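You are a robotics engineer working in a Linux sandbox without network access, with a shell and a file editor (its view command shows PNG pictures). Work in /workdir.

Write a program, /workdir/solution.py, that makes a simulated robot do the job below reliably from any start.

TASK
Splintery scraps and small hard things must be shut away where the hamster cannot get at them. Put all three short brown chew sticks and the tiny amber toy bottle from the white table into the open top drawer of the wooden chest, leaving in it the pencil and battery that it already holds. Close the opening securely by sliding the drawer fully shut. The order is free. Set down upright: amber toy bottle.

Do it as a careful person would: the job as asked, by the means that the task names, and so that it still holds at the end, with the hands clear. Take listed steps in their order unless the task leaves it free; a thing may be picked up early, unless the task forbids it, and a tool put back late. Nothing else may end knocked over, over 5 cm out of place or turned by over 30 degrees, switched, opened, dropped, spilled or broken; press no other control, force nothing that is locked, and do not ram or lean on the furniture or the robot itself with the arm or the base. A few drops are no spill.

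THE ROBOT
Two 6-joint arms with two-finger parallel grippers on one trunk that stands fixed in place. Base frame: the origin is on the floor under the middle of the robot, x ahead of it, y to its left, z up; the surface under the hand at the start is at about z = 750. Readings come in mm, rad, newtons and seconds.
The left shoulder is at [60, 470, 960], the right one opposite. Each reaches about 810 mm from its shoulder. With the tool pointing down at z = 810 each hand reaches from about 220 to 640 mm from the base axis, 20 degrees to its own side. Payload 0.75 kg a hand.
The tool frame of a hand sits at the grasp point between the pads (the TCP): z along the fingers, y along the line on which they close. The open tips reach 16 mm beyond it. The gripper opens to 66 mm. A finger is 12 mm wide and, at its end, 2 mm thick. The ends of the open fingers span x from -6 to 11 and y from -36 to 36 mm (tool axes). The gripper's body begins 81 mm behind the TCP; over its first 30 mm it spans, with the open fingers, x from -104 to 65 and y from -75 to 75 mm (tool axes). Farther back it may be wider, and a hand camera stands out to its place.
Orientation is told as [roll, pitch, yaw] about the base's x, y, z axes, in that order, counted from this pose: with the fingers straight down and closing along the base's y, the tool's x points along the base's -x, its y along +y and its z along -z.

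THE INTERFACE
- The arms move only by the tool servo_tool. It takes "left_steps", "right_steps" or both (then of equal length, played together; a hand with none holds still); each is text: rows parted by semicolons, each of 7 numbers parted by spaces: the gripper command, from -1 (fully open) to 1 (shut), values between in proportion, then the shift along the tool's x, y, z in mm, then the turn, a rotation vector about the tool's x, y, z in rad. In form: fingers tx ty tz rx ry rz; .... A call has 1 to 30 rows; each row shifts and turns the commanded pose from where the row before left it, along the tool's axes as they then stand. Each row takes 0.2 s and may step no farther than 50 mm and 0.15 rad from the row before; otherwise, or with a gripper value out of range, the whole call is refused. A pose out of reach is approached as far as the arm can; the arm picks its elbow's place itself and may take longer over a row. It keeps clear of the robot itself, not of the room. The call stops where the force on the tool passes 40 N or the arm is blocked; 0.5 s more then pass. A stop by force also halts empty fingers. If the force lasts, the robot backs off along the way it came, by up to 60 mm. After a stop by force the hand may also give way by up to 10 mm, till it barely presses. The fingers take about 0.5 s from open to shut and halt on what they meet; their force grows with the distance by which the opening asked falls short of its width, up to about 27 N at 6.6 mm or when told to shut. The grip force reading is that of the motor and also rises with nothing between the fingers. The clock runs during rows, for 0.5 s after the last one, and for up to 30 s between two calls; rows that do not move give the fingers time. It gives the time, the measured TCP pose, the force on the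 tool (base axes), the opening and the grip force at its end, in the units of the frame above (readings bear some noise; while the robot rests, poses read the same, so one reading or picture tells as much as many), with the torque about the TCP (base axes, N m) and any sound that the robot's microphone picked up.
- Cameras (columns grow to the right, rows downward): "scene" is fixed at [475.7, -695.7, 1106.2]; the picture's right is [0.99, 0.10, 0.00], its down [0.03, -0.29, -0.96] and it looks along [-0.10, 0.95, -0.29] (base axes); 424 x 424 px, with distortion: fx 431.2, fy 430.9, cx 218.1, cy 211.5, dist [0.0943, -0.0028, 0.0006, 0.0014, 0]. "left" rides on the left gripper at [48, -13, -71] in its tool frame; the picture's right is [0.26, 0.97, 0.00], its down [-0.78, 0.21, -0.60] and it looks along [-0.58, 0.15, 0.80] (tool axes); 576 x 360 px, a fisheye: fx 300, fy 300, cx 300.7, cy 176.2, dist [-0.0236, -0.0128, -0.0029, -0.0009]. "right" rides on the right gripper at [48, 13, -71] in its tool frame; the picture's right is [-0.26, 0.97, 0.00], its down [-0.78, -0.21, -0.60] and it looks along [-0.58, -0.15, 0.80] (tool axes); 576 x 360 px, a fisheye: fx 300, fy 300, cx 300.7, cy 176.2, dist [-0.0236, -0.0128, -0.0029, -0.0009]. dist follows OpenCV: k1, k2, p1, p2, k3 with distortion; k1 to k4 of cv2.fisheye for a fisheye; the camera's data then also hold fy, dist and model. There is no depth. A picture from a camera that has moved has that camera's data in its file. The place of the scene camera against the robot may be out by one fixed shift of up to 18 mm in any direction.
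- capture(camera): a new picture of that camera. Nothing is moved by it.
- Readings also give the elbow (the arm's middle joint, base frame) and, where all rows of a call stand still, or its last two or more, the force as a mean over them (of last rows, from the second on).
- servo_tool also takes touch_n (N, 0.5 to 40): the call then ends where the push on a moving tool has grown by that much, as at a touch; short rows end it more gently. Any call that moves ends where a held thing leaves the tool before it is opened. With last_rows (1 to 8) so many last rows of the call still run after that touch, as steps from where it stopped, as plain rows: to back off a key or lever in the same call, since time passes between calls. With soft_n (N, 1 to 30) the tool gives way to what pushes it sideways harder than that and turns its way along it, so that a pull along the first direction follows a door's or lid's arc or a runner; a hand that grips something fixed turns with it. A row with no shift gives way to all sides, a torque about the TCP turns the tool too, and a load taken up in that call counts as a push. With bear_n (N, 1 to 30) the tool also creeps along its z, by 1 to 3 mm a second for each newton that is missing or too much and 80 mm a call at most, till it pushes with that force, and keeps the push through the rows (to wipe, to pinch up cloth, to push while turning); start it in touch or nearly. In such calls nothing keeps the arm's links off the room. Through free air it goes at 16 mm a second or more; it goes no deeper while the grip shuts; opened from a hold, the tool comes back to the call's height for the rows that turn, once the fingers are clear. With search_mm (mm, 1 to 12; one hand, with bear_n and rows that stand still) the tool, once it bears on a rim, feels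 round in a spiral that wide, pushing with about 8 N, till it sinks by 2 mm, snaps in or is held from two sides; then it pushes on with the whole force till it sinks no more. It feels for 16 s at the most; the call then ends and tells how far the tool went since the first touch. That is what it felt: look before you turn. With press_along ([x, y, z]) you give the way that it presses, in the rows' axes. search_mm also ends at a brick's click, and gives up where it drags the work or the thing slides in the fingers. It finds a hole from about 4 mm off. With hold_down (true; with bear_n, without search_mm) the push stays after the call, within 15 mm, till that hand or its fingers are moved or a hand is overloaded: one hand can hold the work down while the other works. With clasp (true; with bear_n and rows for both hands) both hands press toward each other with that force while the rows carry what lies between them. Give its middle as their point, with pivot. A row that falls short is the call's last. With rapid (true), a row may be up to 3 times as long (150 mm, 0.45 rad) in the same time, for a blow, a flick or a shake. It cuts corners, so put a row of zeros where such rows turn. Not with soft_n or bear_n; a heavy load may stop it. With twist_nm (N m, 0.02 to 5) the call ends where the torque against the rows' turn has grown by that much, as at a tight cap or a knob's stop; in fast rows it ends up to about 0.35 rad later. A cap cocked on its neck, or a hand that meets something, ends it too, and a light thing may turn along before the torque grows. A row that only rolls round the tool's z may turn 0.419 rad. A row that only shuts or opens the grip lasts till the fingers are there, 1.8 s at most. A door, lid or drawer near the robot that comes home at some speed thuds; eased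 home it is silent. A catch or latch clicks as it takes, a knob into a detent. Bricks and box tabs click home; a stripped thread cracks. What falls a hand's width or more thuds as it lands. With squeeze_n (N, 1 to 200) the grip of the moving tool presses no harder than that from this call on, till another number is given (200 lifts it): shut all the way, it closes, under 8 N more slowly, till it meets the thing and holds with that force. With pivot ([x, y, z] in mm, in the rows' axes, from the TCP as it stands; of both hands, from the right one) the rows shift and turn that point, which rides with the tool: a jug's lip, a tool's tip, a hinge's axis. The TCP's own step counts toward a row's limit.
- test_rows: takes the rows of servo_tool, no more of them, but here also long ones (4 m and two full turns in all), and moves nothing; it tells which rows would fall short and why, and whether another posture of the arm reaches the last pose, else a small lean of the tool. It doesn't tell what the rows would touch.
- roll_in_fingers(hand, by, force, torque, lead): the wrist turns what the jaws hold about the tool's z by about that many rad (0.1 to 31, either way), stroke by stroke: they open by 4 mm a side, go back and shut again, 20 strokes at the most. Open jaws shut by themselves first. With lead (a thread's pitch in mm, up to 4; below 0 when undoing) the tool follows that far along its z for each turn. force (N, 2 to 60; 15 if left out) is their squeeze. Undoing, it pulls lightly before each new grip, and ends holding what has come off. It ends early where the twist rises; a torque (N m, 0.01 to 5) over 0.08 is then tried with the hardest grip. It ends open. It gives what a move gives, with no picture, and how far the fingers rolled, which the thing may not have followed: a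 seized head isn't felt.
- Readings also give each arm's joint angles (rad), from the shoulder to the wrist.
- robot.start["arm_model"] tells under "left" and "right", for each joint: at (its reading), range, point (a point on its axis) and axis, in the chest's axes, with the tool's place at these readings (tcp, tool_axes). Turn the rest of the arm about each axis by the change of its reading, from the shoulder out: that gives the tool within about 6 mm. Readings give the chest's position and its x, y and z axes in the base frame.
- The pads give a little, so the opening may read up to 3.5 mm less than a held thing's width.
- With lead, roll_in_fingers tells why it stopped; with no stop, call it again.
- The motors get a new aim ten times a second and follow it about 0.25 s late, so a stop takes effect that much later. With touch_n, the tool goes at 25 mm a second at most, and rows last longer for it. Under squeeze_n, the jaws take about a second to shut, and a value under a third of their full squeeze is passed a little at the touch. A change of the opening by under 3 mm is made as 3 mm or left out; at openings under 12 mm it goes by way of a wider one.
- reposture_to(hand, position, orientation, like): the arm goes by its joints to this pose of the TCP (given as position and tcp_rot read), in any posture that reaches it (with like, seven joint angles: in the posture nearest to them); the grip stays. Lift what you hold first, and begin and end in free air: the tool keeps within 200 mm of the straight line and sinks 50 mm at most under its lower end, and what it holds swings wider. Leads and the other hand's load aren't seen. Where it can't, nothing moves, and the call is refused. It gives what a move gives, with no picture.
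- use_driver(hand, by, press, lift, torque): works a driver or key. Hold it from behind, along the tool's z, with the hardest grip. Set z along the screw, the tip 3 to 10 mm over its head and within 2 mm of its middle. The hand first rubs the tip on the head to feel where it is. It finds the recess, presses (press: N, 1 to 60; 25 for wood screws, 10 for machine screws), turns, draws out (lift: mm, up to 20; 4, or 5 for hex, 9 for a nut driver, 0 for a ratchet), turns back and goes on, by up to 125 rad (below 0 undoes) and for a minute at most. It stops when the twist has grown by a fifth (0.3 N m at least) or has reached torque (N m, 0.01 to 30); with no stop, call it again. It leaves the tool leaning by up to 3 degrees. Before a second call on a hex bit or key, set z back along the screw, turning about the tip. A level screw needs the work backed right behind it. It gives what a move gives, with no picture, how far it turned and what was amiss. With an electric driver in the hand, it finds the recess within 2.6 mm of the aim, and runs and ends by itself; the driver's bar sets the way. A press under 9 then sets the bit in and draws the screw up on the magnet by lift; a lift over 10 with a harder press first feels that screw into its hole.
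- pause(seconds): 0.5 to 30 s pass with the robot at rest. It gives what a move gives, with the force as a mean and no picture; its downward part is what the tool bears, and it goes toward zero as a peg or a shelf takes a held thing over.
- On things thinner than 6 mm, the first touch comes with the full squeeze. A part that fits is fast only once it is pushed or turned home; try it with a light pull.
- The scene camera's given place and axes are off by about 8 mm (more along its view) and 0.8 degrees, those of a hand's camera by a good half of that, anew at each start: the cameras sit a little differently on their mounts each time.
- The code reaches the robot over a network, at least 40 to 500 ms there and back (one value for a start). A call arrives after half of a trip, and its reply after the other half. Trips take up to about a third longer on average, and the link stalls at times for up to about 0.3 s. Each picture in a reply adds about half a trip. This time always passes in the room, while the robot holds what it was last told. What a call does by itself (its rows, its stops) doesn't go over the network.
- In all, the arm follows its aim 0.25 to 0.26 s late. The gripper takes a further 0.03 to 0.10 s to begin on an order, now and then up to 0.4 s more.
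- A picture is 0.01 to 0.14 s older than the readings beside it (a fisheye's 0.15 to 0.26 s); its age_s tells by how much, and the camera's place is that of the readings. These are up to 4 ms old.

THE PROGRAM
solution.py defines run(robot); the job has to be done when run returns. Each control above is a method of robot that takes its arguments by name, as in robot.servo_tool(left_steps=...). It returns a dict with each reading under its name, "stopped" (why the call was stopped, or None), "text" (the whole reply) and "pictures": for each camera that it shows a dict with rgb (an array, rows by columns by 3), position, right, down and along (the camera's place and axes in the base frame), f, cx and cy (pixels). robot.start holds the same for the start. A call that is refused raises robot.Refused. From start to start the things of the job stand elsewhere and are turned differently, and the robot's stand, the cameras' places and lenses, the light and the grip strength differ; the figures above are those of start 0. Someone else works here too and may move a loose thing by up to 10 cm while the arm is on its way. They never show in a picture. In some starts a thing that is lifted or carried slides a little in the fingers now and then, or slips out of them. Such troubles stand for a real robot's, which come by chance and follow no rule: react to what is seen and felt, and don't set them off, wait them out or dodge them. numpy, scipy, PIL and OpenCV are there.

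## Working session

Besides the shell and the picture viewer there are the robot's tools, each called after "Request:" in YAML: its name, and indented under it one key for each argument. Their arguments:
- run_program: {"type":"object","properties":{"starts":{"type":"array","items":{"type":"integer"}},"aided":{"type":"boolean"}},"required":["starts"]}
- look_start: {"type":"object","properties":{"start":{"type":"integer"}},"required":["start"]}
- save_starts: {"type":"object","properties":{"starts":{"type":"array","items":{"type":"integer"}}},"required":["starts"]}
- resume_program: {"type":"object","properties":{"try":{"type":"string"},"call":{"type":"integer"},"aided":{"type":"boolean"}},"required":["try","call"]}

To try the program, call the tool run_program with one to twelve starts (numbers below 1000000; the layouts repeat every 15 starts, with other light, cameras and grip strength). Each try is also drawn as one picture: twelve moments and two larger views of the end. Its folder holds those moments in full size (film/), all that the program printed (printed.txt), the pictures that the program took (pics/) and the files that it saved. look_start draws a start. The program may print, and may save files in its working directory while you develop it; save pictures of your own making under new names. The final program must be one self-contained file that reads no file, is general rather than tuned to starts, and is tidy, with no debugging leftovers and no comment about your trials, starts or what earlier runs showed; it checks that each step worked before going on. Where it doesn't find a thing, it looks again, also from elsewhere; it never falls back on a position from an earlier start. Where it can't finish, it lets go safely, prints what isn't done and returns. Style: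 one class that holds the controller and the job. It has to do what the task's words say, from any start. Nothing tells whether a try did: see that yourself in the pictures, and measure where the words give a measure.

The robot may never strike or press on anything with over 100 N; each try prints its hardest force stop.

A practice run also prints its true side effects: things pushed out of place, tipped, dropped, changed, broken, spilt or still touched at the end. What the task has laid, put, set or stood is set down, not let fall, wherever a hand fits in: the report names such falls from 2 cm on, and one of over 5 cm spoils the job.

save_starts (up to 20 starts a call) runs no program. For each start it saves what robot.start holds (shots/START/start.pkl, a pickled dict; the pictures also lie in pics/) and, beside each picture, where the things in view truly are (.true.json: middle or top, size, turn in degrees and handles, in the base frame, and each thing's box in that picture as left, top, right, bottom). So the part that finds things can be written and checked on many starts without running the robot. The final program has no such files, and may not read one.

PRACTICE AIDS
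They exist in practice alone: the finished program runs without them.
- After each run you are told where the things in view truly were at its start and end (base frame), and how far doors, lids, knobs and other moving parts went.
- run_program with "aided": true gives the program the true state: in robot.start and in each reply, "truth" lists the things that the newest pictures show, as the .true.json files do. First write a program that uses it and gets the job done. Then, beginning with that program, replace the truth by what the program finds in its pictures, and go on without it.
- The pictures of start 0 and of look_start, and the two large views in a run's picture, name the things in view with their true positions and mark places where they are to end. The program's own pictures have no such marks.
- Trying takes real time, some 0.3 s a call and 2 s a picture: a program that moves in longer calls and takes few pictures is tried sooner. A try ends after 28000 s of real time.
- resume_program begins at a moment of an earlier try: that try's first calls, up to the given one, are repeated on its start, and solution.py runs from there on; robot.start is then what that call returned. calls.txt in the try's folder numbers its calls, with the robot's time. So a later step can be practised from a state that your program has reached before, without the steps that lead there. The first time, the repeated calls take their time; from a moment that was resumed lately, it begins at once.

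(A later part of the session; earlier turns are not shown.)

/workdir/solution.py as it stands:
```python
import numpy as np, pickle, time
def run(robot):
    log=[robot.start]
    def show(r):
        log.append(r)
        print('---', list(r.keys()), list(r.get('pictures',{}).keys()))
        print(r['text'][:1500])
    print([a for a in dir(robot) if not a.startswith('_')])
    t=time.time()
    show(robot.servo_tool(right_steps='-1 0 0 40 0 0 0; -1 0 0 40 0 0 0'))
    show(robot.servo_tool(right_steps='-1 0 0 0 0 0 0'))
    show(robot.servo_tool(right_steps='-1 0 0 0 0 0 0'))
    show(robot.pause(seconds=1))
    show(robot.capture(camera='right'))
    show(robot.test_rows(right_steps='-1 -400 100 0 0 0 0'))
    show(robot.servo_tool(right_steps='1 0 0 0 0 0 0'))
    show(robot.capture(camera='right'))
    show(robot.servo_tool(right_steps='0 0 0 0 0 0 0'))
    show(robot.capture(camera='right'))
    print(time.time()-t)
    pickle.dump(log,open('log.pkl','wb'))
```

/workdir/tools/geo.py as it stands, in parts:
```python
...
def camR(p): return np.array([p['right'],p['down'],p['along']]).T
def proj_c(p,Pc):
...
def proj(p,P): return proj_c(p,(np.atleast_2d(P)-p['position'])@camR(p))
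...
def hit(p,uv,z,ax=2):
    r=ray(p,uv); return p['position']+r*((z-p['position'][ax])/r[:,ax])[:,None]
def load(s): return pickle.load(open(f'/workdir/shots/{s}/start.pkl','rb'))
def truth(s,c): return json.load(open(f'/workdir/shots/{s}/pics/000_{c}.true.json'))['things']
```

View /workdir/view/a.png

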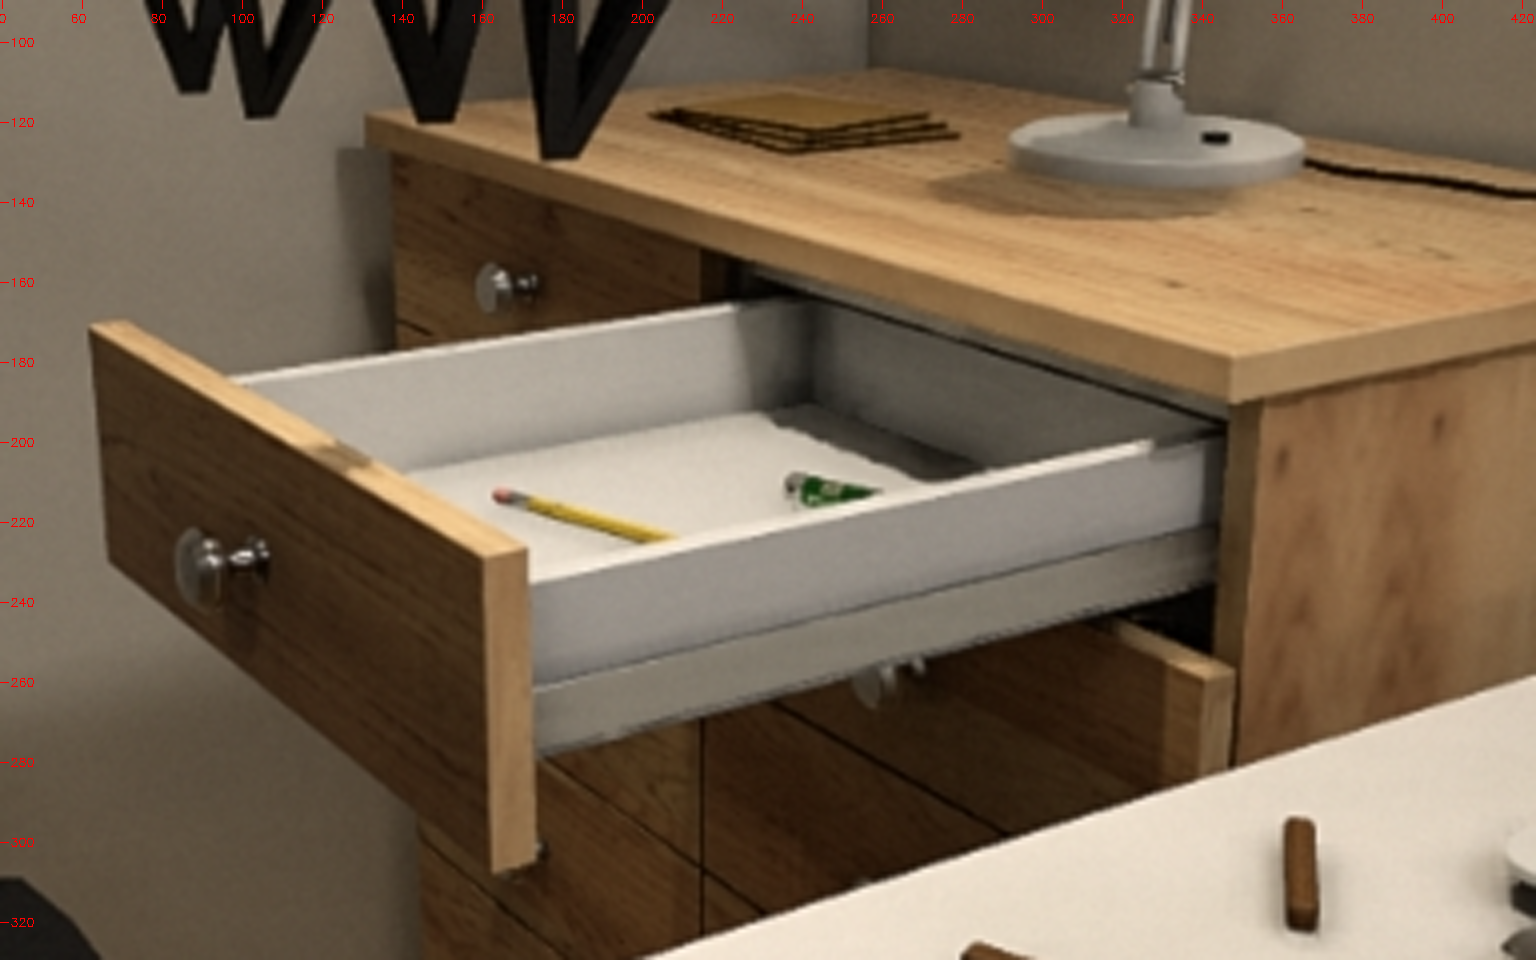

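View /workdir/view/b.png

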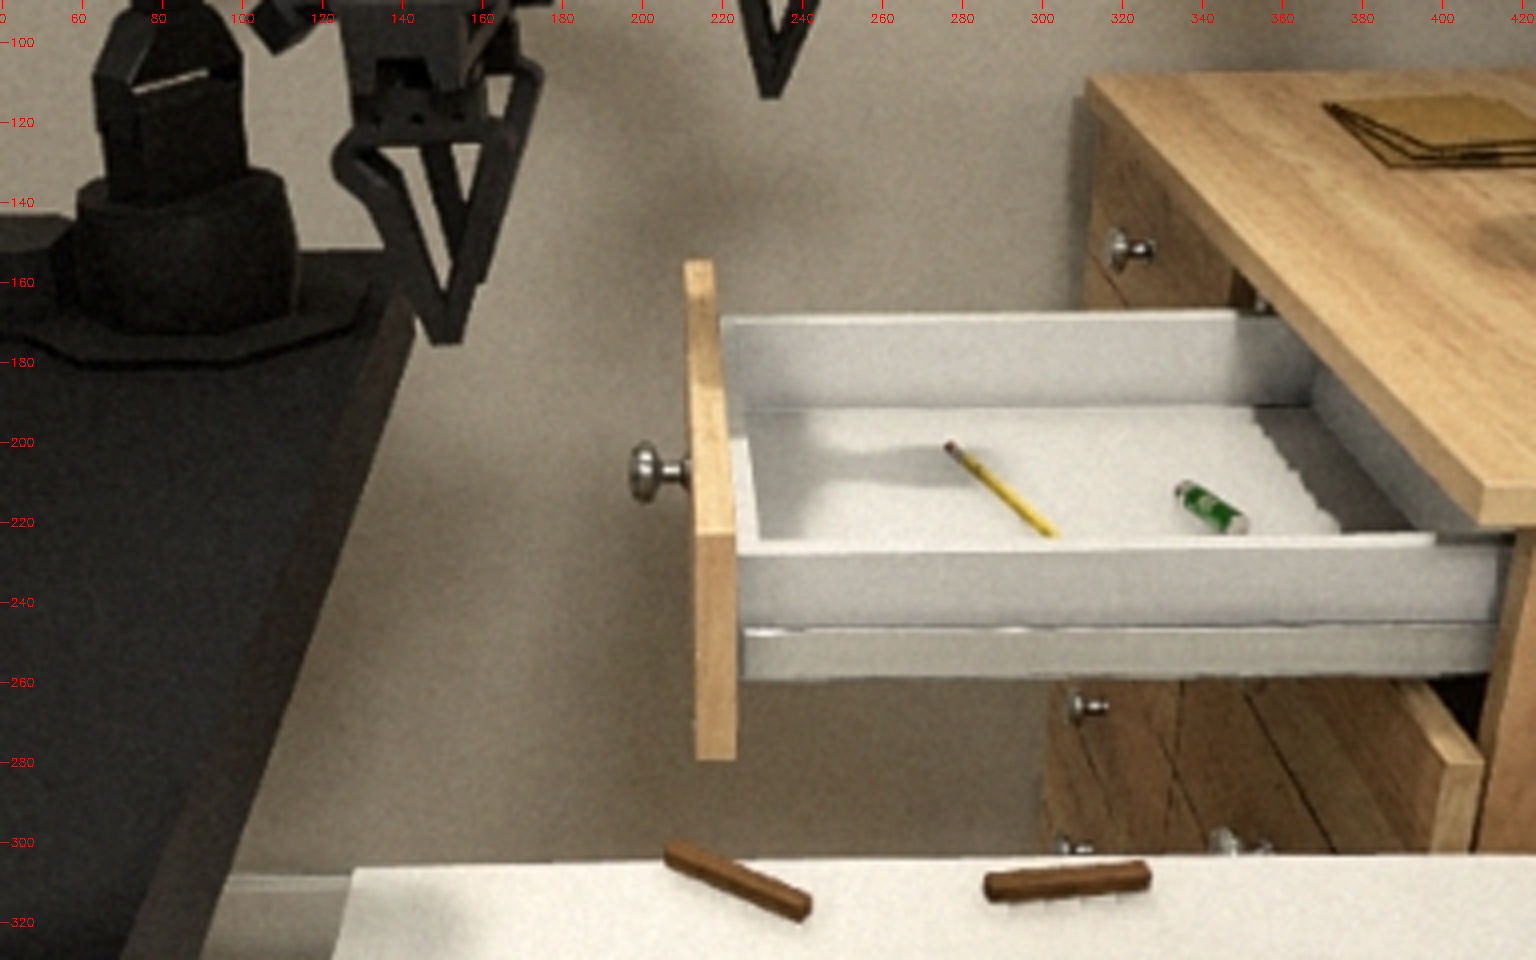

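```bash
cd /workdir && python3 - <<'E'
import sys; sys.path.insert(0,'/workdir/tools')
from geo import *
from scipy.optimize import least_squares
np.set_printoptions(precision=1,suppress=True,linewidth=200)
def px(X,Y): return [X/4-.5+40,Y/4-.5+90]
A=dict(fl=px(90,326),fl2=px(126,321),fr=px(483,557),fr2=px(527,548),frb=px(492,875),frb2=px(535,863),knob=px(196,567),topr=px(1232,357),toprb=px(1230,403),topl=px(366,115),floorbl=px(810,403),eras=px(497,495),k2=px(494,288),bat=px(795,488))
B=dict(fl=px(684,261),fl2=px(712,261),fr=px(694,534),fr2=px(735,534),frb=px(697,759),frb2=px(736,759),knob=px(642,471),topr=px(1479,487),toprb=px(1476,523),topl=px(1088,78),floorbl=px(1310,405),eras=px(949,446),k2=px(1114,249),bat=px(1183,489))
S=[13,14]; P={s:load(s)['pictures']['scene'] for s in S}
off={13:np.array([50,100,0]),14:np.array([50,0,0])}
names=list(A)
def cam(s,x):
    p=dict(P[s]); R=Rot.from_rotvec(x[3:]).as_matrix()
    for k in('right','down','along'): p[k]=R@p[k]
    p['position']=p['position']+x[:3]+off[s]; return p
def res(x):
    r=[]
    for i,(s,D) in enumerate(zip(S,(A,B))):
        c=cam(s,x[6*i:6*i+6]); r+=list(x[6*i:6*i+3]/10)+list(x[6*i+3:6*i+6]/.012)
        for t in truth(s,'scene'):
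            if 'box' in t and t['name'] in('chew stick','amber toy bottle'):
                b=t['box']; r+=list((proj(c,np.array(t['centre'])+off[s])[0]-[(b[0]+b[2])/2,(b[1]+b[3])/2])/.6)
        for j,n in enumerate(names): r+=list((proj(c,x[12+3*j:15+3*j])[0]-D[n])/.5)
    X=dict(zip(names,x[12:].reshape(-1,3)))
    r+=[(X['knob'][1]-256)/1,(X['knob'][2]-816)/1,(X['floorbl'][2]-790),(X['fl'][1]+X['fr'][1]-512)/2,X['fl'][2]-X['fr'][2],X['fl'][0]-X['fr'][0],(X['eras']-[569,341,794])[1]/3]
    return np.array(r)
x0=np.r_[np.zeros(12),np.tile([500,256,800.],len(names))]
o=least_squares(res,x0); print(o.cost)
for n,v in zip(names,o.x[12:].reshape(-1,3)): print(n,v)
c=cam(14,o.x[6:12])
print('table corner',hit(c,px(353,870),750),hit(c,px(1500,856),750))
print('wall top far',hit(c,px(740,315),406+6,1),'near',hit(c,px(800,548),106-6,1),'back', hit(c,px(1400,545),106-6,1))
c0=dict(c); print('stand',hit(c,px(380,252),893)-off[14],hit(c,px(120,960),893)-off[14],hit(c,px(415,335),150+50,0)-off[14])
E
```

```text
11.081683453056101
fl [414.9 447.7 873.7]
fl2 [431.3 444.9 874.5]
fr [414.8  63.6 873.8]
fr2 [432.1  64.7 873.3]
frb [415.4  64.2 758.9]
frb2 [433.2  66.2 757.5]
knob [388.7 256.7 817.3]
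topr [740.6  50.4 899. ]
toprb [743.8  53.1 880. ]
topl [743.9 851.6 896.2]
floorbl [798.2 409.5 789.6]
eras [567.1 341.4 794.1]
k2 [726.8 641.9 818.5]
bat [683.6 264.2 799.1]
table corner [[269.2  -2.1 750. ]] [[753.4  -0.1 750. ]]
wall top far [[447.5 412.  851.1]] near [[463.  100.  848.3]] back [[734.  100.  847.1]]
stand [[184.6 408.2 893. ]] [[ 202.8 -238.   893. ]] [[150.  768.1 711.4]]
```

```bash
cd /workdir && cat > tools/base.py <<'E'
import numpy as np, pickle, time
from scipy.spatial.transform import Rotation as Rot
R0=np.diag([-1.,1,-1])
def tool_R(rpy): return Rot.from_euler('xyz',rpy).as_matrix()@R0
def aim(yaw,tilt=0,roll=0):
    return Rot.from_euler('xyz',np.radians([roll,-tilt,yaw])).as_matrix()@R0
class B:
    def __init__(s,robot):
        s.r=robot; s.last=robot.start; s.log=[('start',robot.start,None)]
        s.cmd={h:s.pose(h) for h in('left','right')}; s.g={'left':-1,'right':-1}
    def pose(s,h): return np.array(s.last[h+'_position']),tool_R(s.last[h+'_tcp_rot'])
    def go(s,h,p,R=None,step=30,turn=.12,hold=1,g=None,**k):
        p0,Ra=s.cmd[h]; p=np.array(p,float); R=Ra if R is None else R
        if g is not None: s.g[h]=g
        w=Rot.from_matrix(Ra.T@R).as_rotvec()
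        n=int(max(1,np.ceil(np.linalg.norm(p-p0)/step),np.ceil(np.linalg.norm(w)/turn)))
        rows=[]
        for i in range(n):
            Ri=Ra@Rot.from_rotvec(w*i/n).as_matrix()
            rows.append([s.g[h],*(Ri.T@(p-p0)/n),*(w/n)])
        rows+=[[s.g[h],0,0,0,0,0,0]]*hold
        for i in range(0,len(rows),30):
            r=s.r.servo_tool(**{h+'_steps':';'.join(' '.join('%.5f'%v for v in x) for x in rows[i:i+30])},**k)
            s.last=r
            if r['stopped']: print('STOP',r['stopped']); break
        s.cmd[h]=(p,R); s.log.append(('go',r,(h,p,R)))
        q,Rq=s.pose(h)
        print(h,'t',r['time'],'cmd',p.round(1),'err',(q-p).round(1),np.degrees(Rot.from_matrix(Rq@R.T).as_rotvec()).round(1),'F',r[h+'_ft_force'],'op',r[h+'_opening'],[k for k in r if 'short' in k or 'sound' in k])
        return r
    def cap(s,c):
        r=s.r.capture(camera=c); s.log.append(('cap',r,(c,s.last))); return r
    def save(s): pickle.dump(s.log,open('log.pkl','wb'))
np.set_printoptions(precision=1,suppress=True,linewidth=200)
E
cat > exp.py <<'E'
def run(robot):
    b=B(robot)
    T=robot.start['truth']
    print(type(T), T if isinstance(T,dict) and len(str(T))<100 else str(T)[:300])
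    things=T['things'] if isinstance(T,dict) and 'things' in T else T
    d=[t for t in things if t['name'].endswith('inside')][0]['top']
    o=np.array([d[0]-623,d[1]-256,0])
    b.go('left',[330,400,1000],aim(0))
    h='right'
    for p,R in [([400,-120,950],aim(0)),([350,-120,900],aim(0)),([400,-120,850],aim(0)),([400,-200,850],aim(30)),([400,-200,900],aim(60,15)),([450,-100,900],aim(40,30)),([450,-100,850],aim(0,20)),([400,-50,900],aim(-40,0)),([350,-100,930],aim(-70,0)),([400,-120,950],aim(0)),([300,-250,930],aim(30,0)),([400,-120,950],aim(0))]:
        b.go(h,np.array(p)+o*[1,1,0],R,hold=3); b.cap(h)
    p=np.array([400,-120,950])+o
    for d in ([3,0,0],[6,0,0],[9,0,0],[12,0,0],[9,0,0],[6,0,0],[3,0,0],[0,0,0],[-3,0,0],[-3,3,0],[-3,6,0],[-3,9,0],[-3,6,0],[-3,3,0],[-3,0,0],[-3,-3,0],[-3,-3,-3],[-3,-3,-6],[-3,-3,-9],[-3,-3,-12],[-3,-3,-15]):
        b.go(h,p+d,hold=1)
    b.save()
E
cat tools/base.py exp.py > solution.py
```

```text
(no output)
```

Request:
run_program:
  starts: [0,7,6]
  aided: true

```text
start 0: the program ran to its end; ended at 64 s after 46 calls; force stops 0; side effects: none; picture: runs/003_start0/film.png
truly, at the start (base frame, mm): chew stick middle [430.0, -114.0, 755.0], turned 6.0 degrees; top right craft chest drawer inside top [623.0, 256.0, 790.0], turned -90.0 degrees; chew stick middle [577.0, -101.0, 755.0], turned 4.0 degrees; chew stick middle [567.0, -25.0, 755.0], turned 152.0 degrees; amber toy bottle middle [483.0, -168.0, 766.0], turned -9.0 degrees; top right craft chest drawer middle [569.0, 256.0, 805.0], slid to 340.0 (shut 0.0, open 343.0); pencil middle [594.0, 259.0, 794.0], turned -73.0 degrees; aa battery middle [695.0, 244.0, 797.0], turned -70.0 degrees; feed bowl middle [610.0, -260.0, 767.0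], turned -90.0 degrees; teaspoon middle [630.0, -170.0, 757.0], turned 5.0 degrees; bamboo feeding tongs middle [621.0, -340.0, 754.0], turned -90.0 degrees; tongs arm middle [622.0, -329.0, 754.0], turned to -0.0 degrees (shut 0.0, open 8.0)
truly, at the end (base frame, mm): chew stick middle [430.0, -114.0, 755.0], turned 6.0 degrees; top right craft chest drawer inside top [623.0, 256.0, 790.0], turned -90.0 degrees; chew stick middle [577.0, -101.0, 755.0], turned 4.0 degrees; chew stick middle [567.0, -25.0, 755.0], turned 152.0 degrees; amber toy bottle middle [483.0, -168.0, 766.0], turned -9.0 degrees; top right craft chest drawer middle [569.0, 256.0, 805.0], slid to 340.0 (shut 0.0, open 343.0); feed bowl middle [610.0, -260.0, 767.0], turned -90.0 degrees; teaspoon middle [630.0, -170.0, 757.0], turned 5.0 degrees; bamboo feeding tongs middle [621.0, -340.0, 754.0], turned -90.0 degrees; tongs arm middle [622.0, -329.0, 754.0], turned to -0.0 degrees (shut 0.0, open 8.0); pencil middle [594.0, 259.0, 794.0], turned -73.0 degrees; kitchen scale tare button middle [724.0, -255.0, 769.0], slid to -0.0 (shut 0.0, open 2.0); carrot cube middle [656.0, -436.0, 768.0], turned -55.0 degrees; aa battery middle [695.0, 244.0, 797.0], turned -70.0 degrees
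truly, parts that move: top right craft chest drawer slides from 0 (shut) to 343 (open) mm: 340 at the start, 340 to 340 on the way, 340 at the end; tongs arm turns from 0 (shut) to 8 (open) degrees: -0 at the start, -0 to -0 on the way, -0 at the end; kitchen scale tare button slides from 0 (shut) to 2 (open) mm: -0 at the start, -0 to -0 on the way, -0 at the end
.3] [ 0.4 -0.2  0.1] F [-14.5, -15.0, -4.9] op 66.0 []
right t 34.5 cmd [ 300. -250.  930.] err [-1.2  2.3 -3.1] [-0.2  0.5 -0.1] F [9.8, 9.2, -1.3] op 66.0 []
right t 37.6 cmd [ 400. -120.  950.] err [-1.1 -1.5  3.6] [ 0.6 -0.3  0.1] F [-13.8, -14.6, -4.2] op 66.0 []
right t 39.3 cmd [ 403. -120.  950.] err [-2.3  0.4  4.2] [ 0.6 -0.3  0.1] F [-15.9, -14.6, -5.7] op 66.0 []
right t 40.5 cmd [ 406. -120.  950.] err [-3.2  0.9  4.8] [ 0.6 -0.3  0.1] F [-15.8, -14.9, -5.6] op 66.0 []
right t 41.8 cmd [ 409. -120.  950.] err [-3.5  0.5  4.3] [ 0.6 -0.3  0.1] F [-15.9, -16.0, -5.1] op 66.0 []
right t 43.0 cmd [ 412. -120.  950.] err [-2.7  0.7  3.5] [ 0.6 -0.3  0.1] F [-15.8, -14.3, -5.2] op 66.0 []
right t 44.2 cmd [ 409. -120.  950.] err [0.  0.4 2.7] [ 0.5 -0.2  0.1] F [7.0, 4.7, 4.7] op 66.0 []
right t 45.5 cmd [ 406. -120.  950.] err [ 1.  -0.4 -1. ] [0.2 0.1 0.2] F [9.9, 8.2, 5.4] op 66.0 []
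right t 46.7 cmd [ 403. -120.  950.] err [ 0.3 -0.6 -4.8] [-0.2  0.5  0.1] F [12.6, 11.2, 4.2] op 66.0 []
right t 47.9 cmd [ 400. -120.  950.] err [ 1.8 -0.2 -5.8] [-0.3  0.6  0.1] F [11.7, 11.9, 3.0] op 66.0 []
right t 49.1 cmd [ 397. -120.  950.] err [  1.3  -0.2 -10.2] [-0.6  0.9  0.1] F [16.2, 15.8, 2.7] op 66.0 []
right t 50.4 cmd [ 397. -117.  950.] err [ 0.  -2.2 -9.9] [-0.6  0.9  0.1] F [-2.0, -2.7, -5.8] op 66.0 []
right t 51.6 cmd [ 397. -114.  950.] err [ 0.  -0.9 -5.5] [-0.1  0.4  0.2] F [-8.4, -9.6, -6.4] op 66.0 []
right t 52.9 cmd [ 397. -111.  950.] err [ 0.2 -1.8 -2.8] [0.1 0.2 0.2] F [-10.0, -11.3, -5.7] op 66.0 []
right t 54.1 cmd [ 397. -114.  950.] err [-0.2  1.6 -2.7] [0.1 0.2 0.2] F [6.3, 7.6, 2.3] op 66.0 []
right t 55.3 cmd [ 397. -117.  950.] err [-1.2  2.  -5.8] [-0.3  0.5  0.1] F [12.3, 14.5, 3.8] op 66.0 []
right t 56.5 cmd [ 397. -120.  950.] err [-0.9  1.1 -9.8] [-0.6  0.9  0.1] F [14.6, 17.9, 2.0] op 66.0 []
right t 57.8 cmd [ 397. -123.  950.] err [ -1.1   1.2 -11.2] [-0.8  1.   0.1] F [16.4, 18.1, 0.6] op 66.0 []
right t 59.0 cmd [ 397. -123.  947.] err [-1.4  0.8 -9.2] [-0.8  1.   0.1] F [14.3, 15.0, 2.1] op 66.0 []
right t 60.2 cmd [ 397. -123.  944.] err [-1.   1.2 -7. ] [-0.6  0.8  0.1] F [13.2, 14.5, 2.5] op 66.0 []
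right t 61.5 cmd [ 397. -123.  941.] err [-1.1  1.  -6.4] [-0.5  0.7  0.1] F [13.2, 14.0, 3.0] op 66.0 []
right t 62.7 cmd [ 397. -123.  938.] err [-1.2  0.5 -5.5] [-0.5  0.7  0.1] F [13.0, 13.0, 2.6] op 66.0 []
right t 63.9 cmd [ 397. -123.  935.] err [-1.1  0.9 -3.3] [-0.4  0.6  0.1] F [10.9, 11.0, 3.2] op 66.0 []

start 7: the program ran to its end; ended at 62 s after 46 calls; force stops 0; side effects: none; picture: runs/003_start7/film.png
truly, at the start (base frame, mm): chew stick middle [444.0, -116.0, 755.0], turned -168.0 degrees; top right craft chest drawer inside top [573.0, 256.0, 790.0], turned -90.0 degrees; chew stick middle [600.0, -68.0, 755.0], turned -44.0 degrees; chew stick middle [492.0, -70.0, 755.0], turned -170.0 degrees; amber toy bottle middle [321.0, -55.0, 766.0], turned 84.0 degrees; top right craft chest drawer middle [519.0, 256.0, 805.0], slid to 340.0 (shut 0.0, open 343.0); pencil middle [544.0, 259.0, 794.0], turned -73.0 degrees; feed bowl middle [560.0, -260.0, 767.0], turned -90.0 degrees; teaspoon middle [580.0, -170.0, 757.0], turned 5.0 degrees; aa battery middle [645.0, 244.0, 797.0], turned -70.0 degrees; bamboo feeding tongs middle [571.0, -340.0, 754.0], turned -90.0 degrees; tongs arm middle [572.0, -329.0, 754.0], turned to -0.0 degrees (shut 0.0, open 8.0); apple piece middle [523.0, -403.0, 767.0], turned 72.0 degrees; kitchen scale tare button middle [674.0, -255.0, 769.0], slid to -0.0 (shut 0.0, open 2.0); pumpkin seed middle [573.0, -411.0, 763.0], turned -7.0 degrees
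truly, at the end (base frame, mm): chew stick middle [444.0, -116.0, 755.0], turned -168.0 degrees; top right craft chest drawer inside top [573.0, 256.0, 790.0], turned -90.0 degrees; chew stick middle [600.0, -68.0, 755.0], turned -44.0 degrees; chew stick middle [492.0, -70.0, 755.0], turned -170.0 degrees; amber toy bottle middle [321.0, -55.0, 766.0], turned 84.0 degrees; top right craft chest drawer middle [519.0, 256.0, 805.0], slid to 340.0 (shut 0.0, open 343.0); feed bowl middle [560.0, -260.0, 767.0], turned -90.0 degrees; teaspoon middle [580.0, -170.0, 757.0], turned 5.0 degrees; pencil middle [544.0, 259.0, 794.0], turned -73.0 degrees; bamboo feeding tongs middle [571.0, -340.0, 754.0], turned -90.0 degrees; tongs arm middle [572.0, -329.0, 754.0], turned to -0.0 degrees (shut 0.0, open 8.0); apple piece middle [523.0, -403.0, 767.0], turned 72.0 degrees; kitchen scale tare button middle [674.0, -255.0, 769.0], slid to -0.0 (shut 0.0, open 2.0); aa battery middle [645.0, 244.0, 797.0], turned -70.0 degrees; pumpkin seed middle [573.0, -411.0, 763.0], turned -7.0 degrees; apple piece middle [558.0, -462.0, 767.0], turned -84.0 degrees
truly, parts that move: top right craft chest drawer slides from 0 (shut) to 343 (open) mm: 340 at the start, 340 to 340 on the way, 340 at the end; tongs arm turns from 0 (shut) to 8 (open) degrees: -0 at the start, -0 to -0 on the way, -0 at the end; kitchen scale tare button slides from 0 (shut) to 2 (open) mm: -0 at the start, -0 to -0 on the way, -0 at the end
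-1.8 -0.5 -2.8] [-0.2  0.2 -0.1] F [-7.2, -6.7, -4.5] op 66.0 []
right t 33.3 cmd [ 250. -250.  930.] err [ 0.5  0.6 -3.6] [-0.5  0.4 -0.2] F [8.0, 11.6, -1.1] op 66.0 []
right t 36.3 cmd [ 350. -120.  950.] err [ 0.  -1.7  4.1] [ 0.6 -0.6  0. ] F [-10.5, -14.9, -3.7] op 66.0 []
right t 37.9 cmd [ 353. -120.  950.] err [-2.3 -0.8  4.3] [ 0.6 -0.6  0. ] F [-10.4, -12.4, -3.5] op 66.0 []
right t 39.1 cmd [ 356. -120.  950.] err [-2.  -1.2  4.3] [ 0.6 -0.5  0. ] F [-12.5, -13.1, -3.5] op 66.0 []
right t 40.3 cmd [ 359. -120.  950.] err [-2.6 -1.1  3.8] [ 0.6 -0.5  0. ] F [-11.6, -12.5, -2.4] op 66.0 []
right t 41.5 cmd [ 362. -120.  950.] err [-1.8 -0.2  3.3] [ 0.5 -0.5  0. ] F [-12.6, -13.6, -3.8] op 66.0 []
right t 42.7 cmd [ 359. -120.  950.] err [ 1.1 -0.4  3. ] [ 0.5 -0.5  0. ] F [5.3, 3.3, 5.1] op 66.0 []
right t 43.8 cmd [ 356. -120.  950.] err [ 1.6 -0.7  1. ] [ 0.3 -0.3  0. ] F [7.2, 5.6, 4.2] op 66.0 []
right t 45.0 cmd [ 353. -120.  950.] err [ 2.1 -0.4 -1.3] [ 0.  -0.1  0. ] F [4.3, 3.2, 0.9] op 66.0 []
right t 46.2 cmd [ 350. -120.  950.] err [ 2.1  0.6 -2.3] [-0.2  0.1  0. ] F [8.5, 7.8, 2.1] op 66.0 []
right t 47.4 cmd [ 347. -120.  950.] err [ 1.8 -0.2 -5.1] [-0.6  0.4  0. ] F [10.9, 11.4, 1.6] op 66.0 []
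right t 48.6 cmd [ 347. -117.  950.] err [ 0.8 -2.6 -5.1] [-0.6  0.4  0. ] F [0.1, -1.5, -2.0] op 66.0 []
right t 49.8 cmd [ 347. -114.  950.] err [-0.2 -2.  -2.7] [-0.3  0.2  0. ] F [-6.1, -8.1, -5.4] op 66.0 []
right t 51.0 cmd [ 347. -111.  950.] err [ 0.9 -1.8  2.1] [ 0.2 -0.2  0. ] F [-9.0, -12.6, -3.7] op 66.0 []
right t 52.4 cmd [ 347. -114.  950.] err [0.1 1.  1.3] [ 0.1 -0.1  0. ] F [6.1, 7.6, 4.0] op 66.0 []
right t 53.6 cmd [ 347. -117.  950.] err [ 0.2  1.7 -1.3] [-0.2  0.1  0. ] F [6.2, 9.2, 3.6] op 66.0 []
right t 54.8 cmd [ 347. -120.  950.] err [-0.6  0.7 -6.4] [-0.6  0.5  0. ] F [9.1, 12.6, 1.6] op 66.0 []
right t 56.0 cmd [ 347. -123.  950.] err [-0.6  1.  -9.2] [-0.9  0.7  0. ] F [11.9, 14.7, 1.8] op 66.0 []
right t 57.2 cmd [ 347. -123.  947.] err [-0.3  0.9 -7.4] [-0.7  0.6  0. ] F [10.2, 13.5, 1.0] op 66.0 []
right t 58.3 cmd [ 347. -123.  944.] err [-0.2  1.2 -5.9] [-0.6  0.4  0. ] F [8.3, 12.5, 0.8] op 66.0 []
right t 59.5 cmd [ 347. -123.  941.] err [-0.2  0.7 -4.9] [-0.5  0.4  0. ] F [8.4, 12.3, 1.5] op 66.0 []
right t 60.7 cmd [ 347. -123.  938.] err [ 0.2  1.3 -2.5] [-0.3  0.2  0. ] F [6.8, 10.5, 2.5] op 66.0 []
right t 61.9 cmd [ 347. -123.  935.] err [ 0.3  1.5 -1.1] [-0.1  0.1  0. ] F [7.0, 8.6, 3.2] op 66.0 []

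start 6: the program ran to its end; ended at 69 s after 46 calls; force stops 0; side effects: none; picture: runs/003_start6/film.png
truly, at the start (base frame, mm): chew stick middle [281.0, -181.0, 755.0], turned 177.0 degrees; top right craft chest drawer inside top [573.0, 206.0, 790.0], turned -90.0 degrees; chew stick middle [456.0, -157.0, 755.0], turned 161.0 degrees; chew stick middle [550.0, -113.0, 755.0], turned -68.0 degrees; amber toy bottle middle [476.0, -227.0, 766.0], turned 1.0 degrees; top right craft chest drawer middle [519.0, 206.0, 805.0], slid to 340.0 (shut 0.0, open 343.0); pencil middle [544.0, 209.0, 794.0], turned -73.0 degrees; feed bowl middle [560.0, -310.0, 767.0], turned -90.0 degrees; aa battery middle [645.0, 194.0, 797.0], turned -70.0 degrees; teaspoon middle [580.0, -220.0, 757.0], turned 5.0 degrees; bamboo feeding tongs middle [571.0, -390.0, 754.0], turned -90.0 degrees; tongs arm middle [572.0, -379.0, 754.0], turned to -0.0 degrees (shut 0.0, open 8.0); kitchen scale tare button middle [674.0, -305.0, 769.0], slid to -0.0 (shut 0.0, open 2.0); wooden board middle [565.0, -520.0, 756.0], turned -88.0 degrees; kitchen scale middle [760.0, -250.0, 759.0], turned -90.0 degrees
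truly, at the end (base frame, mm): chew stick middle [281.0, -181.0, 755.0], turned 177.0 degrees; top right craft chest drawer inside top [573.0, 206.0, 790.0], turned -90.0 degrees; chew stick middle [456.0, -157.0, 755.0], turned 161.0 degrees; chew stick middle [550.0, -113.0, 755.0], turned -68.0 degrees; amber toy bottle middle [476.0, -227.0, 766.0], turned 1.0 degrees; top right craft chest drawer middle [519.0, 206.0, 805.0], slid to 340.0 (shut 0.0, open 343.0); feed bowl middle [560.0, -310.0, 767.0], turned -90.0 degrees; teaspoon middle [580.0, -220.0, 757.0], turned 5.0 degrees; bamboo feeding tongs middle [571.0, -390.0, 754.0], turned -90.0 degrees; pencil middle [544.0, 209.0, 794.0], turned -73.0 degrees; tongs arm middle [572.0, -379.0, 754.0], turned to -0.0 degrees (shut 0.0, open 8.0); kitchen scale tare button middle [674.0, -305.0, 769.0], slid to -0.0 (shut 0.0, open 2.0); aa battery middle [645.0, 194.0, 797.0], turned -70.0 degrees; wooden board middle [565.0, -520.0, 756.0], turned -88.0 degrees
truly, parts that move: top right craft chest drawer slides from 0 (shut) to 343 (open) mm: 340 at the start, 340 to 340 on the way, 340 at the end; tongs arm turns from 0 (shut) to 8 (open) degrees: -0 at the start, -0 to -0 on the way, -0 at the end; kitchen scale tare button slides from 0 (shut) to 2 (open) mm: -0 at the start, -0 to -0 on the way, -0 at the end
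950.] err [-1.1 -0.4 -0.8] [-0.  -0.2 -0.2] F [-6.7, -6.8, -4.7] op 66.0 []
right t 37.2 cmd [ 250. -300.  930.] err [ 0.   0.6 -0.2] [-0.4  0.5 -0.4] F [8.7, 8.6, -0.1] op 66.0 []
right t 40.6 cmd [ 350. -170.  950.] err [-1.8 -3.3  1.7] [ 0.4 -0.4  0.2] F [-10.1, -10.6, -3.0] op 66.0 []
right t 42.5 cmd [ 353. -170.  950.] err [-2.1 -2.6  2.4] [ 0.4 -0.4  0.1] F [-10.7, -9.8, -3.6] op 66.0 []
right t 43.9 cmd [ 356. -170.  950.] err [-2.4 -1.6  3. ] [ 0.4 -0.4  0.1] F [-10.9, -8.7, -3.3] op 66.0 []
right t 45.2 cmd [ 359. -170.  950.] err [-1.6 -1.   3.2] [ 0.4 -0.4  0.1] F [-9.0, -7.8, -1.4] op 66.0 []
right t 46.5 cmd [ 362. -170.  950.] err [-1.9 -1.1  2.9] [ 0.4 -0.4  0.1] F [-11.3, -10.0, -3.6] op 66.0 []
right t 47.9 cmd [ 359. -170.  950.] err [ 0.4 -0.5  3.4] [ 0.4 -0.4  0.2] F [0.1, -1.5, 1.1] op 66.0 []
right t 49.2 cmd [ 356. -170.  950.] err [ 2.2 -0.5  2.1] [ 0.3 -0.3  0.2] F [4.5, 3.7, 3.6] op 66.0 []
right t 50.5 cmd [ 353. -170.  950.] err [ 0.9 -1.5 -1.6] [-0.2  0.2  0.2] F [7.7, 7.4, 2.8] op 66.0 []
right t 51.9 cmd [ 350. -170.  950.] err [ 0.9 -1.4 -3.6] [-0.5  0.5  0.2] F [10.5, 8.6, 1.4] op 66.0 []
right t 53.2 cmd [ 347. -170.  950.] err [ 1.3 -1.2 -5.5] [-0.6  0.6  0.2] F [11.0, 9.5, 2.6] op 66.0 []
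right t 54.5 cmd [ 347. -167.  950.] err [-0.7 -2.3 -5.3] [-0.6  0.6  0.2] F [1.3, 0.1, -3.4] op 66.0 []
right t 55.8 cmd [ 347. -164.  950.] err [-1.3 -2.7 -3.6] [-0.4  0.4  0.2] F [-5.6, -6.3, -4.0] op 66.0 []
right t 57.1 cmd [ 347. -161.  950.] err [-0.4 -2.4 -0.7] [0.  0.  0.2] F [-7.6, -9.5, -4.6] op 66.0 []
right t 58.5 cmd [ 347. -164.  950.] err [-0.1  0.5 -0.6] [0.  0.  0.1] F [-0.3, 0.9, -1.1] op 66.0 []
right t 59.8 cmd [ 347. -167.  950.] err [-0.4  1.4 -2.2] [-0.2  0.2  0.1] F [7.6, 8.0, 2.3] op 66.0 []
right t 61.1 cmd [ 347. -170.  950.] err [-0.2  1.1 -4.3] [-0.5  0.5  0.1] F [8.2, 10.7, 2.2] op 66.0 []
right t 62.4 cmd [ 347. -173.  950.] err [-0.7  0.7 -7.9] [-0.8  0.9  0.1] F [11.3, 13.3, 0.8] op 66.0 []
right t 63.8 cmd [ 347. -173.  947.] err [-0.7  0.6 -6.1] [-0.7  0.7  0.1] F [9.6, 11.1, 0.9] op 66.0 []
right t 65.1 cmd [ 347. -173.  944.] err [ 0.2  1.  -4.2] [-0.4  0.4  0.1] F [7.9, 9.8, 2.3] op 66.0 []
right t 66.4 cmd [ 347. -173.  941.] err [-0.1  0.7 -3.2] [-0.3  0.4  0.1] F [7.4, 8.4, 2.2] op 66.0 []
right t 67.7 cmd [ 347. -173.  938.] err [ 0.2  0.9 -1.3] [-0.2  0.2  0.1] F [6.7, 6.9, 3.8] op 66.0 []
right t 69.1 cmd [ 347. -173.  935.] err [ 0.   0.5 -0.6] [-0.1  0.1  0.1] F [6.4, 5.8, 3.6] op 66.0 []
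```

```bash
cd /workdir && cat >> tools/geo.py <<'E'
from scipy.optimize import least_squares
import itertools
def corners(t):
    s=np.array(t['size'])/2; c=np.array(list(itertools.product((-1,1),repeat=3)))*s
    cen=np.array(t['centre'],float); cen[2]=np.mean(t['foot_top_z'])
    return cen+c@Rot.from_euler('z',t['yaw'],degrees=True).as_matrix().T
def true_cam(p,things):
    T=[t for t in things if 'box' in t and 'size' in t and len(t['size'])==3 and t.get('tilt',0)<3 and max(t['size'])<200]
    C=[corners(t) for t in T]; R=camR(p)
    def res(x):
        Rr=Rot.from_rotvec(x[3:]).as_matrix()@R; r=[]
        for t,c in zip(T,C):
            uv=proj_c(p,(c-p['position']-x[:3])@Rr)
            r+=list(np.r_[uv.min(0),uv.max(0)]-t['box'])
        return np.r_[r,x[:3]/50]
    o=least_squares(res,np.zeros(6),loss='soft_l1',f_scale=.7,x_scale=[1,1,1,.003,.003,.003])
    return p['position']+o.x[:3],Rot.from_rotvec(o.x[3:]).as_matrix()@R,o.fun[:-3],len(T)
E
python3 - <<'E'
import sys; sys.path.insert(0,'/workdir/tools')
from geo import *
np.set_printoptions(precision=1,suppress=True,linewidth=200)
for s in (0,7,6):
    L=pickle.load(open(f'runs/003_start{s}/log.pkl','rb'))
    for k,r,e in L:
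        if k!='cap': continue
        h,last=e; p=r['pictures'][h]; T=r['truth']; T=T['things'] if isinstance(T,dict) else T
        if isinstance(T,dict): T=T[h]
        pos,R,f,n=true_cam(p,T)
        Rt=tool_R(last[h+'_tcp_rot']); t=np.array(last[h+'_position'])
        dR=R@camR(p).T
        tcp=pos+dR@(t-p['position'])
        w=np.degrees(Rot.from_matrix(dR).as_rotvec())
        print(s,n,'rms %.2f'%np.sqrt(np.mean(f**2)),t,'dcam',pos-p['position'],'dtcp',tcp-t,'tool',(tcp-t)@Rt,'w',w,'wtool',w@Rt,'cam in tool',(p['position']-t)@Rt)
E
```

```text
0 0 rms nan [ 396.6 -121.4  954.4] dcam [0. 0. 0.] dtcp [-0. -0.  0.] tool [ 0. -0. -0.] w [ 0. -0. -0.] wtool [-0. -0.  0.] cam in tool [ 49.   12.8 -70.7]
0 0 rms nan [ 350.5 -122.2  890.9] dcam [0. 0. 0.] dtcp [-0. -0.  0.] tool [ 0. -0. -0.] w [0. 0. 0.] wtool [-0.  0. -0.] cam in tool [ 49.   12.6 -70.8]
0 0 rms nan [ 397.8 -120.6  855.1] dcam [0. 0. 0.] dtcp [-0.  0. -0.] tool [0. 0. 0.] w [ 0.  0. -0.] wtool [-0.  0.  0.] cam in tool [ 48.9  12.6 -71.1]
0 0 rms nan [ 398.8 -199.   841.3] dcam [0. 0. 0.] dtcp [0. 0. 0.] tool [-0.  0. -0.] w [-0. -0. -0.] wtool [ 0. -0.  0.] cam in tool [ 49.1  13.1 -70.9]
0 0 rms nan [ 399.5 -197.5  891.7] dcam [0. 0. 0.] dtcp [0. 0. 0.] tool [-0. -0.  0.] w [ 0.  0. -0.] wtool [-0. -0.  0.] cam in tool [ 48.7  13.7 -71. ]
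0 0 rms nan [ 447.7 -103.9  904.2] dcam [0. 0. 0.] dtcp [-0. -0.  0.] tool [ 0. -0. -0.] w [-0.  0.  0.] wtool [-0.  0. -0.] cam in tool [ 48.7  13.2 -71.2]
0 0 rms nan [ 449.4 -101.2  853.6] dcam [0. 0. 0.] dtcp [-0.  0.  0.] tool [ 0.  0. -0.] w [-0. -0. -0.] wtool [ 0. -0.  0.] cam in tool [ 48.9  12.7 -71.3]
0 0 rms nan [401.1 -51.3 903.6] dcam [0. 0. 0.] dtcp [-0.  0.  0.] tool [ 0.  0. -0.] w [ 0.  0. -0.] wtool [0. 0. 0.] cam in tool [ 48.9  12.1 -70.8]
0 0 rms nan [350.2 -99.4 919.7] dcam [0. 0. 0.] dtcp [-0.  0.  0.] tool [ 0. -0. -0.] w [-0.  0. -0.] wtool [0. 0. 0.] cam in tool [ 48.3  11.8 -70.5]
0 0 rms nan [ 398.7 -119.   953.3] dcam [0. 0. 0.] dtcp [-0. -0.  0.] tool [ 0. -0. -0.] w [ 0. -0. -0.] wtool [-0. -0.  0.] cam in tool [ 49.1  12.5 -70.9]
0 0 rms nan [ 298.8 -247.7  926.9] dcam [0. 0. 0.] dtcp [-0.  0.  0.] tool [-0.  0. -0.] w [0. 0. 0.] wtool [-0.  0. -0.] cam in tool [ 49.   13.1 -70.7]
0 0 rms nan [ 398.9 -121.5  953.6] dcam [0. 0. 0.] dtcp [-0.  0.  0.] tool [ 0.  0. -0.] w [-0.  0.  0.] wtool [ 0.  0. -0.] cam in tool [ 49.   12.7 -71. ]
7 0 rms nan [ 349.6 -118.1  955.2] dcam [0. 0. 0.] dtcp [ 0.  0. -0.] tool [-0.  0.  0.] w [-0.  0. -0.] wtool [0. 0. 0.] cam in tool [ 48.8  13.3 -70.9]
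7 0 rms nan [ 301.7 -120.5  890.5] dcam [0. 0. 0.] dtcp [0. 0. 0.] tool [-0.  0. -0.] w [ 0.  0. -0.] wtool [-0.  0.  0.] cam in tool [ 49.1  13.2 -71. ]
7 0 rms nan [ 347.9 -121.6  854.6] dcam [0. 0. 0.] dtcp [0. 0. 0.] tool [-0.  0. -0.] w [-0.  0.  0.] wtool [ 0.  0. -0.] cam in tool [ 48.9  13.4 -71. ]
7 0 rms nan [ 347.8 -198.2  842.8] dcam [0. 0. 0.] dtcp [-0.  0.  0.] tool [0. 0. 0.] w [ 0. -0. -0.] wtool [ 0. -0.  0.] cam in tool [ 49.   13.7 -70.7]
7 0 rms nan [ 348.8 -200.   894. ] dcam [0. 0. 0.] dtcp [-0.  0.  0.] tool [ 0.  0. -0.] w [0. 0. 0.] wtool [-0. -0. -0.] cam in tool [ 48.2  13.7 -71. ]
7 0 rms nan [ 398.5 -103.   904.7] dcam [0. 0. 0.] dtcp [-0. -0. -0.] tool [ 0. -0.  0.] w [-0.  0. -0.] wtool [-0.  0.  0.] cam in tool [ 48.6  13.8 -71.2]
7 0 rms nan [ 400.2 -100.8  854.8] dcam [0. 0. 0.] dtcp [ 0. -0. -0.] tool [-0. -0.  0.] w [0. 0. 0.] wtool [-0.  0. -0.] cam in tool [ 49.   13.2 -71.3]
7 0 rms nan [351.9 -51.6 904.8] dcam [0. 0. 0.] dtcp [0. 0. 0.] tool [-0.  0. -0.] w [ 0. -0. -0.] wtool [-0.  0.  0.] cam in tool [ 49.3  12.3 -70.9]
7 0 rms nan [ 302.3 -101.1  920.6] dcam [0. 0. 0.] dtcp [0. 0. 0.] tool [ 0.  0. -0.] w [-0.  0. -0.] wtool [ 0. -0.  0.] cam in tool [ 48.6  11.7 -70.8]
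7 0 rms nan [ 348.2 -120.5  947.2] dcam [0. 0. 0.] dtcp [ 0. -0. -0.] tool [-0. -0.  0.] w [-0. -0. -0.] wtool [ 0. -0.  0.] cam in tool [ 49.   13.2 -70.9]
7 0 rms nan [ 250.5 -249.4  926.4] dcam [0. 0. 0.] dtcp [-0. -0.  0.] tool [ 0. -0. -0.] w [-0.  0. -0.] wtool [0. 0. 0.] cam in tool [ 49.1  13.4 -70.8]
7 0 rms nan [ 350.  -121.7  954.1] dcam [0. 0. 0.] dtcp [-0. -0.  0.] tool [ 0. -0. -0.] w [ 0. -0.  0.] wtool [-0. -0. -0.] cam in tool [ 49.2  13.2 -71. ]
6 0 rms nan [ 351.6 -170.2  957.9] dcam [0. 0. 0.] dtcp [-0. -0.  0.] tool [ 0. -0. -0.] w [ 0. -0. -0.] wtool [-0. -0.  0.] cam in tool [ 49.   12.7 -70.2]
6 0 rms nan [ 300.3 -170.9  893.3] dcam [0. 0. 0.] dtcp [ 0. -0. -0.] tool [-0. -0.  0.] w [-0.  0. -0.] wtool [0. 0. 0.] cam in tool [ 48.8  12.8 -70.7]
6 0 rms nan [ 347.6 -169.9  854.1] dcam [0. 0. 0.] dtcp [0. 0. 0.] tool [-0.  0. -0.] w [-0. -0. -0.] wtool [ 0. -0.  0.] cam in tool [ 48.8  12.5 -70.9]
6 0 rms nan [ 348.1 -249.3  842.5] dcam [0. 0. 0.] dtcp [ 0.  0. -0.] tool [-0. -0.  0.] w [-0.  0.  0.] wtool [-0.  0. -0.] cam in tool [ 49.   12.8 -70.7]
6 0 rms nan [ 348.1 -249.4  894.8] dcam [0. 0. 0.] dtcp [ 0.  0. -0.] tool [-0. -0.  0.] w [-0.  0. -0.] wtool [-0.  0.  0.] cam in tool [ 48.7  13.4 -71. ]
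6 0 rms nan [ 398.4 -152.2  904.6] dcam [0. 0. 0.] dtcp [ 0.  0. -0.] tool [-0.  0.  0.] w [0. 0. 0.] wtool [-0. -0. -0.] cam in tool [ 48.7  13.1 -71.3]
6 0 rms nan [ 400.5 -152.5  854.6] dcam [0. 0. 0.] dtcp [-0.  0.  0.] tool [-0.  0. -0.] w [-0. -0. -0.] wtool [ 0. -0. -0.] cam in tool [ 49.   12.7 -71.4]
6 0 rms nan [ 349.6 -100.7  903.6] dcam [0. 0. 0.] dtcp [ 0. -0. -0.] tool [-0. -0.  0.] w [-0. -0.  0.] wtool [-0. -0. -0.] cam in tool [ 48.9  12.1 -70.6]
6 0 rms nan [ 301.5 -150.2  922.3] dcam [0. 0. 0.] dtcp [0. 0. 0.] tool [ 0.  0. -0.] w [ 0. -0.  0.] wtool [-0.  0. -0.] cam in tool [ 48.   11.7 -70.8]
6 0 rms nan [ 348.9 -170.4  949.2] dcam [0. 0. 0.] dtcp [-0.  0. -0.] tool [0. 0. 0.] w [-0.  0. -0.] wtool [0. 0. 0.] cam in tool [ 49.1  12.4 -71.2]
6 0 rms nan [ 250.  -299.4  929.8] dcam [0. 0. 0.] dtcp [ 0. -0. -0.] tool [-0. -0.  0.] w [-0.  0.  0.] wtool [ 0.  0. -0.] cam in tool [ 49.1  13.3 -70.9]
6 0 rms nan [ 348.2 -173.3  951.7] dcam [0. 0. 0.] dtcp [ 0.  0. -0.] tool [-0.  0.  0.] w [-0.  0.  0.] wtool [ 0.  0. -0.] cam in tool [ 48.9  12.5 -71. ]
numpy/_core/fromnumeric.py:3860: RuntimeWarning: Mean of empty slice.
  return _methods._mean(a, axis=axis, dtype=dtype,
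numpy/_core/_methods.py:144: RuntimeWarning: invalid value encountered in scalar divide
  ret = ret.dtype.type(ret / rcount)
```

```bash
cd /workdir && python3 - <<'E'
import pickle
L=pickle.load(open(f'runs/003_start0/log.pkl','rb'))
k,r,e=[x for x in L if x[0]=='cap'][0]
print(str(r['truth'])[:700]); print(r['pictures']['right'].keys())
E
ls runs/003_start0/pics | head -8
```

```text
[{'name': 'chew stick', 'centre': [430.0, -114.0, 755.0], 'size': [70.0, 11.0, 11.0], 'yaw': 6.0, 'tilt': 0, 'foot_top_z': [750.0, 761.0]}, {'name': 'top right craft chest drawer inside', 'top': [623.0, 256.0, 790.0], 'size': [299.0, 354.0], 'yaw': -90.0}, {'name': 'chew stick', 'centre': [577.0, -101.0, 755.0], 'size': [70.0, 11.0, 11.0], 'yaw': 4.0, 'tilt': 0, 'foot_top_z': [750.0, 761.0]}, {'name': 'chew stick', 'centre': [567.0, -25.0, 755.0], 'size': [70.0, 11.0, 11.0], 'yaw': 152.0, 'tilt': 0, 'foot_top_z': [750.0, 761.0]}, {'name': 'amber toy bottle', 'centre': [483.0, -168.0, 766.0], 'size': [12.0, 12.0, 33.0], 'yaw': -9.0, 'tilt': 0, 'foot_top_z': [750.0, 783.0]}, {'name': 'top righ
dict_keys(['position', 'right', 'down', 'along', 'f', 'cx', 'cy', 'fy', 'dist', 'model', 'age_s', 'rgb'])
000_left.json
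000_left.png
000_right.json
000_right.png
000_scene.json
000_scene.png
003_right.json
003_right.png
```

```bash
cd /workdir && cat > tools/montage.py <<'E'
import sys, numpy as np
from PIL import Image, ImageDraw
out=sys.argv[1]; cols=int(sys.argv[2]); k=float(sys.argv[3]); fs=sys.argv[4:]
ims=[]
for f in fs:
    im=Image.open(f).convert('RGB'); im=im.resize((int(im.width*k),int(im.height*k)),Image.BICUBIC)
    ImageDraw.Draw(im).text((4,2),'/'.join(f.split('/')[-3:]).replace('/pics','').replace('.png',''),fill=(255,0,0)); ims.append(im)
w=max(i.width for i in ims); h=max(i.height for i in ims)
sh=Image.new('RGB',(w*cols,h*((len(ims)+cols-1)//cols)))
for i,im in enumerate(ims): sh.paste(im,(i%cols*w,i//cols*h))
sh.save(out)
E
python3 tools/montage.py view/a.png 3 0.9 $(ls runs/003_start7/pics/*right.png | sed -n 2,10p)
```

```text
(no output)
```

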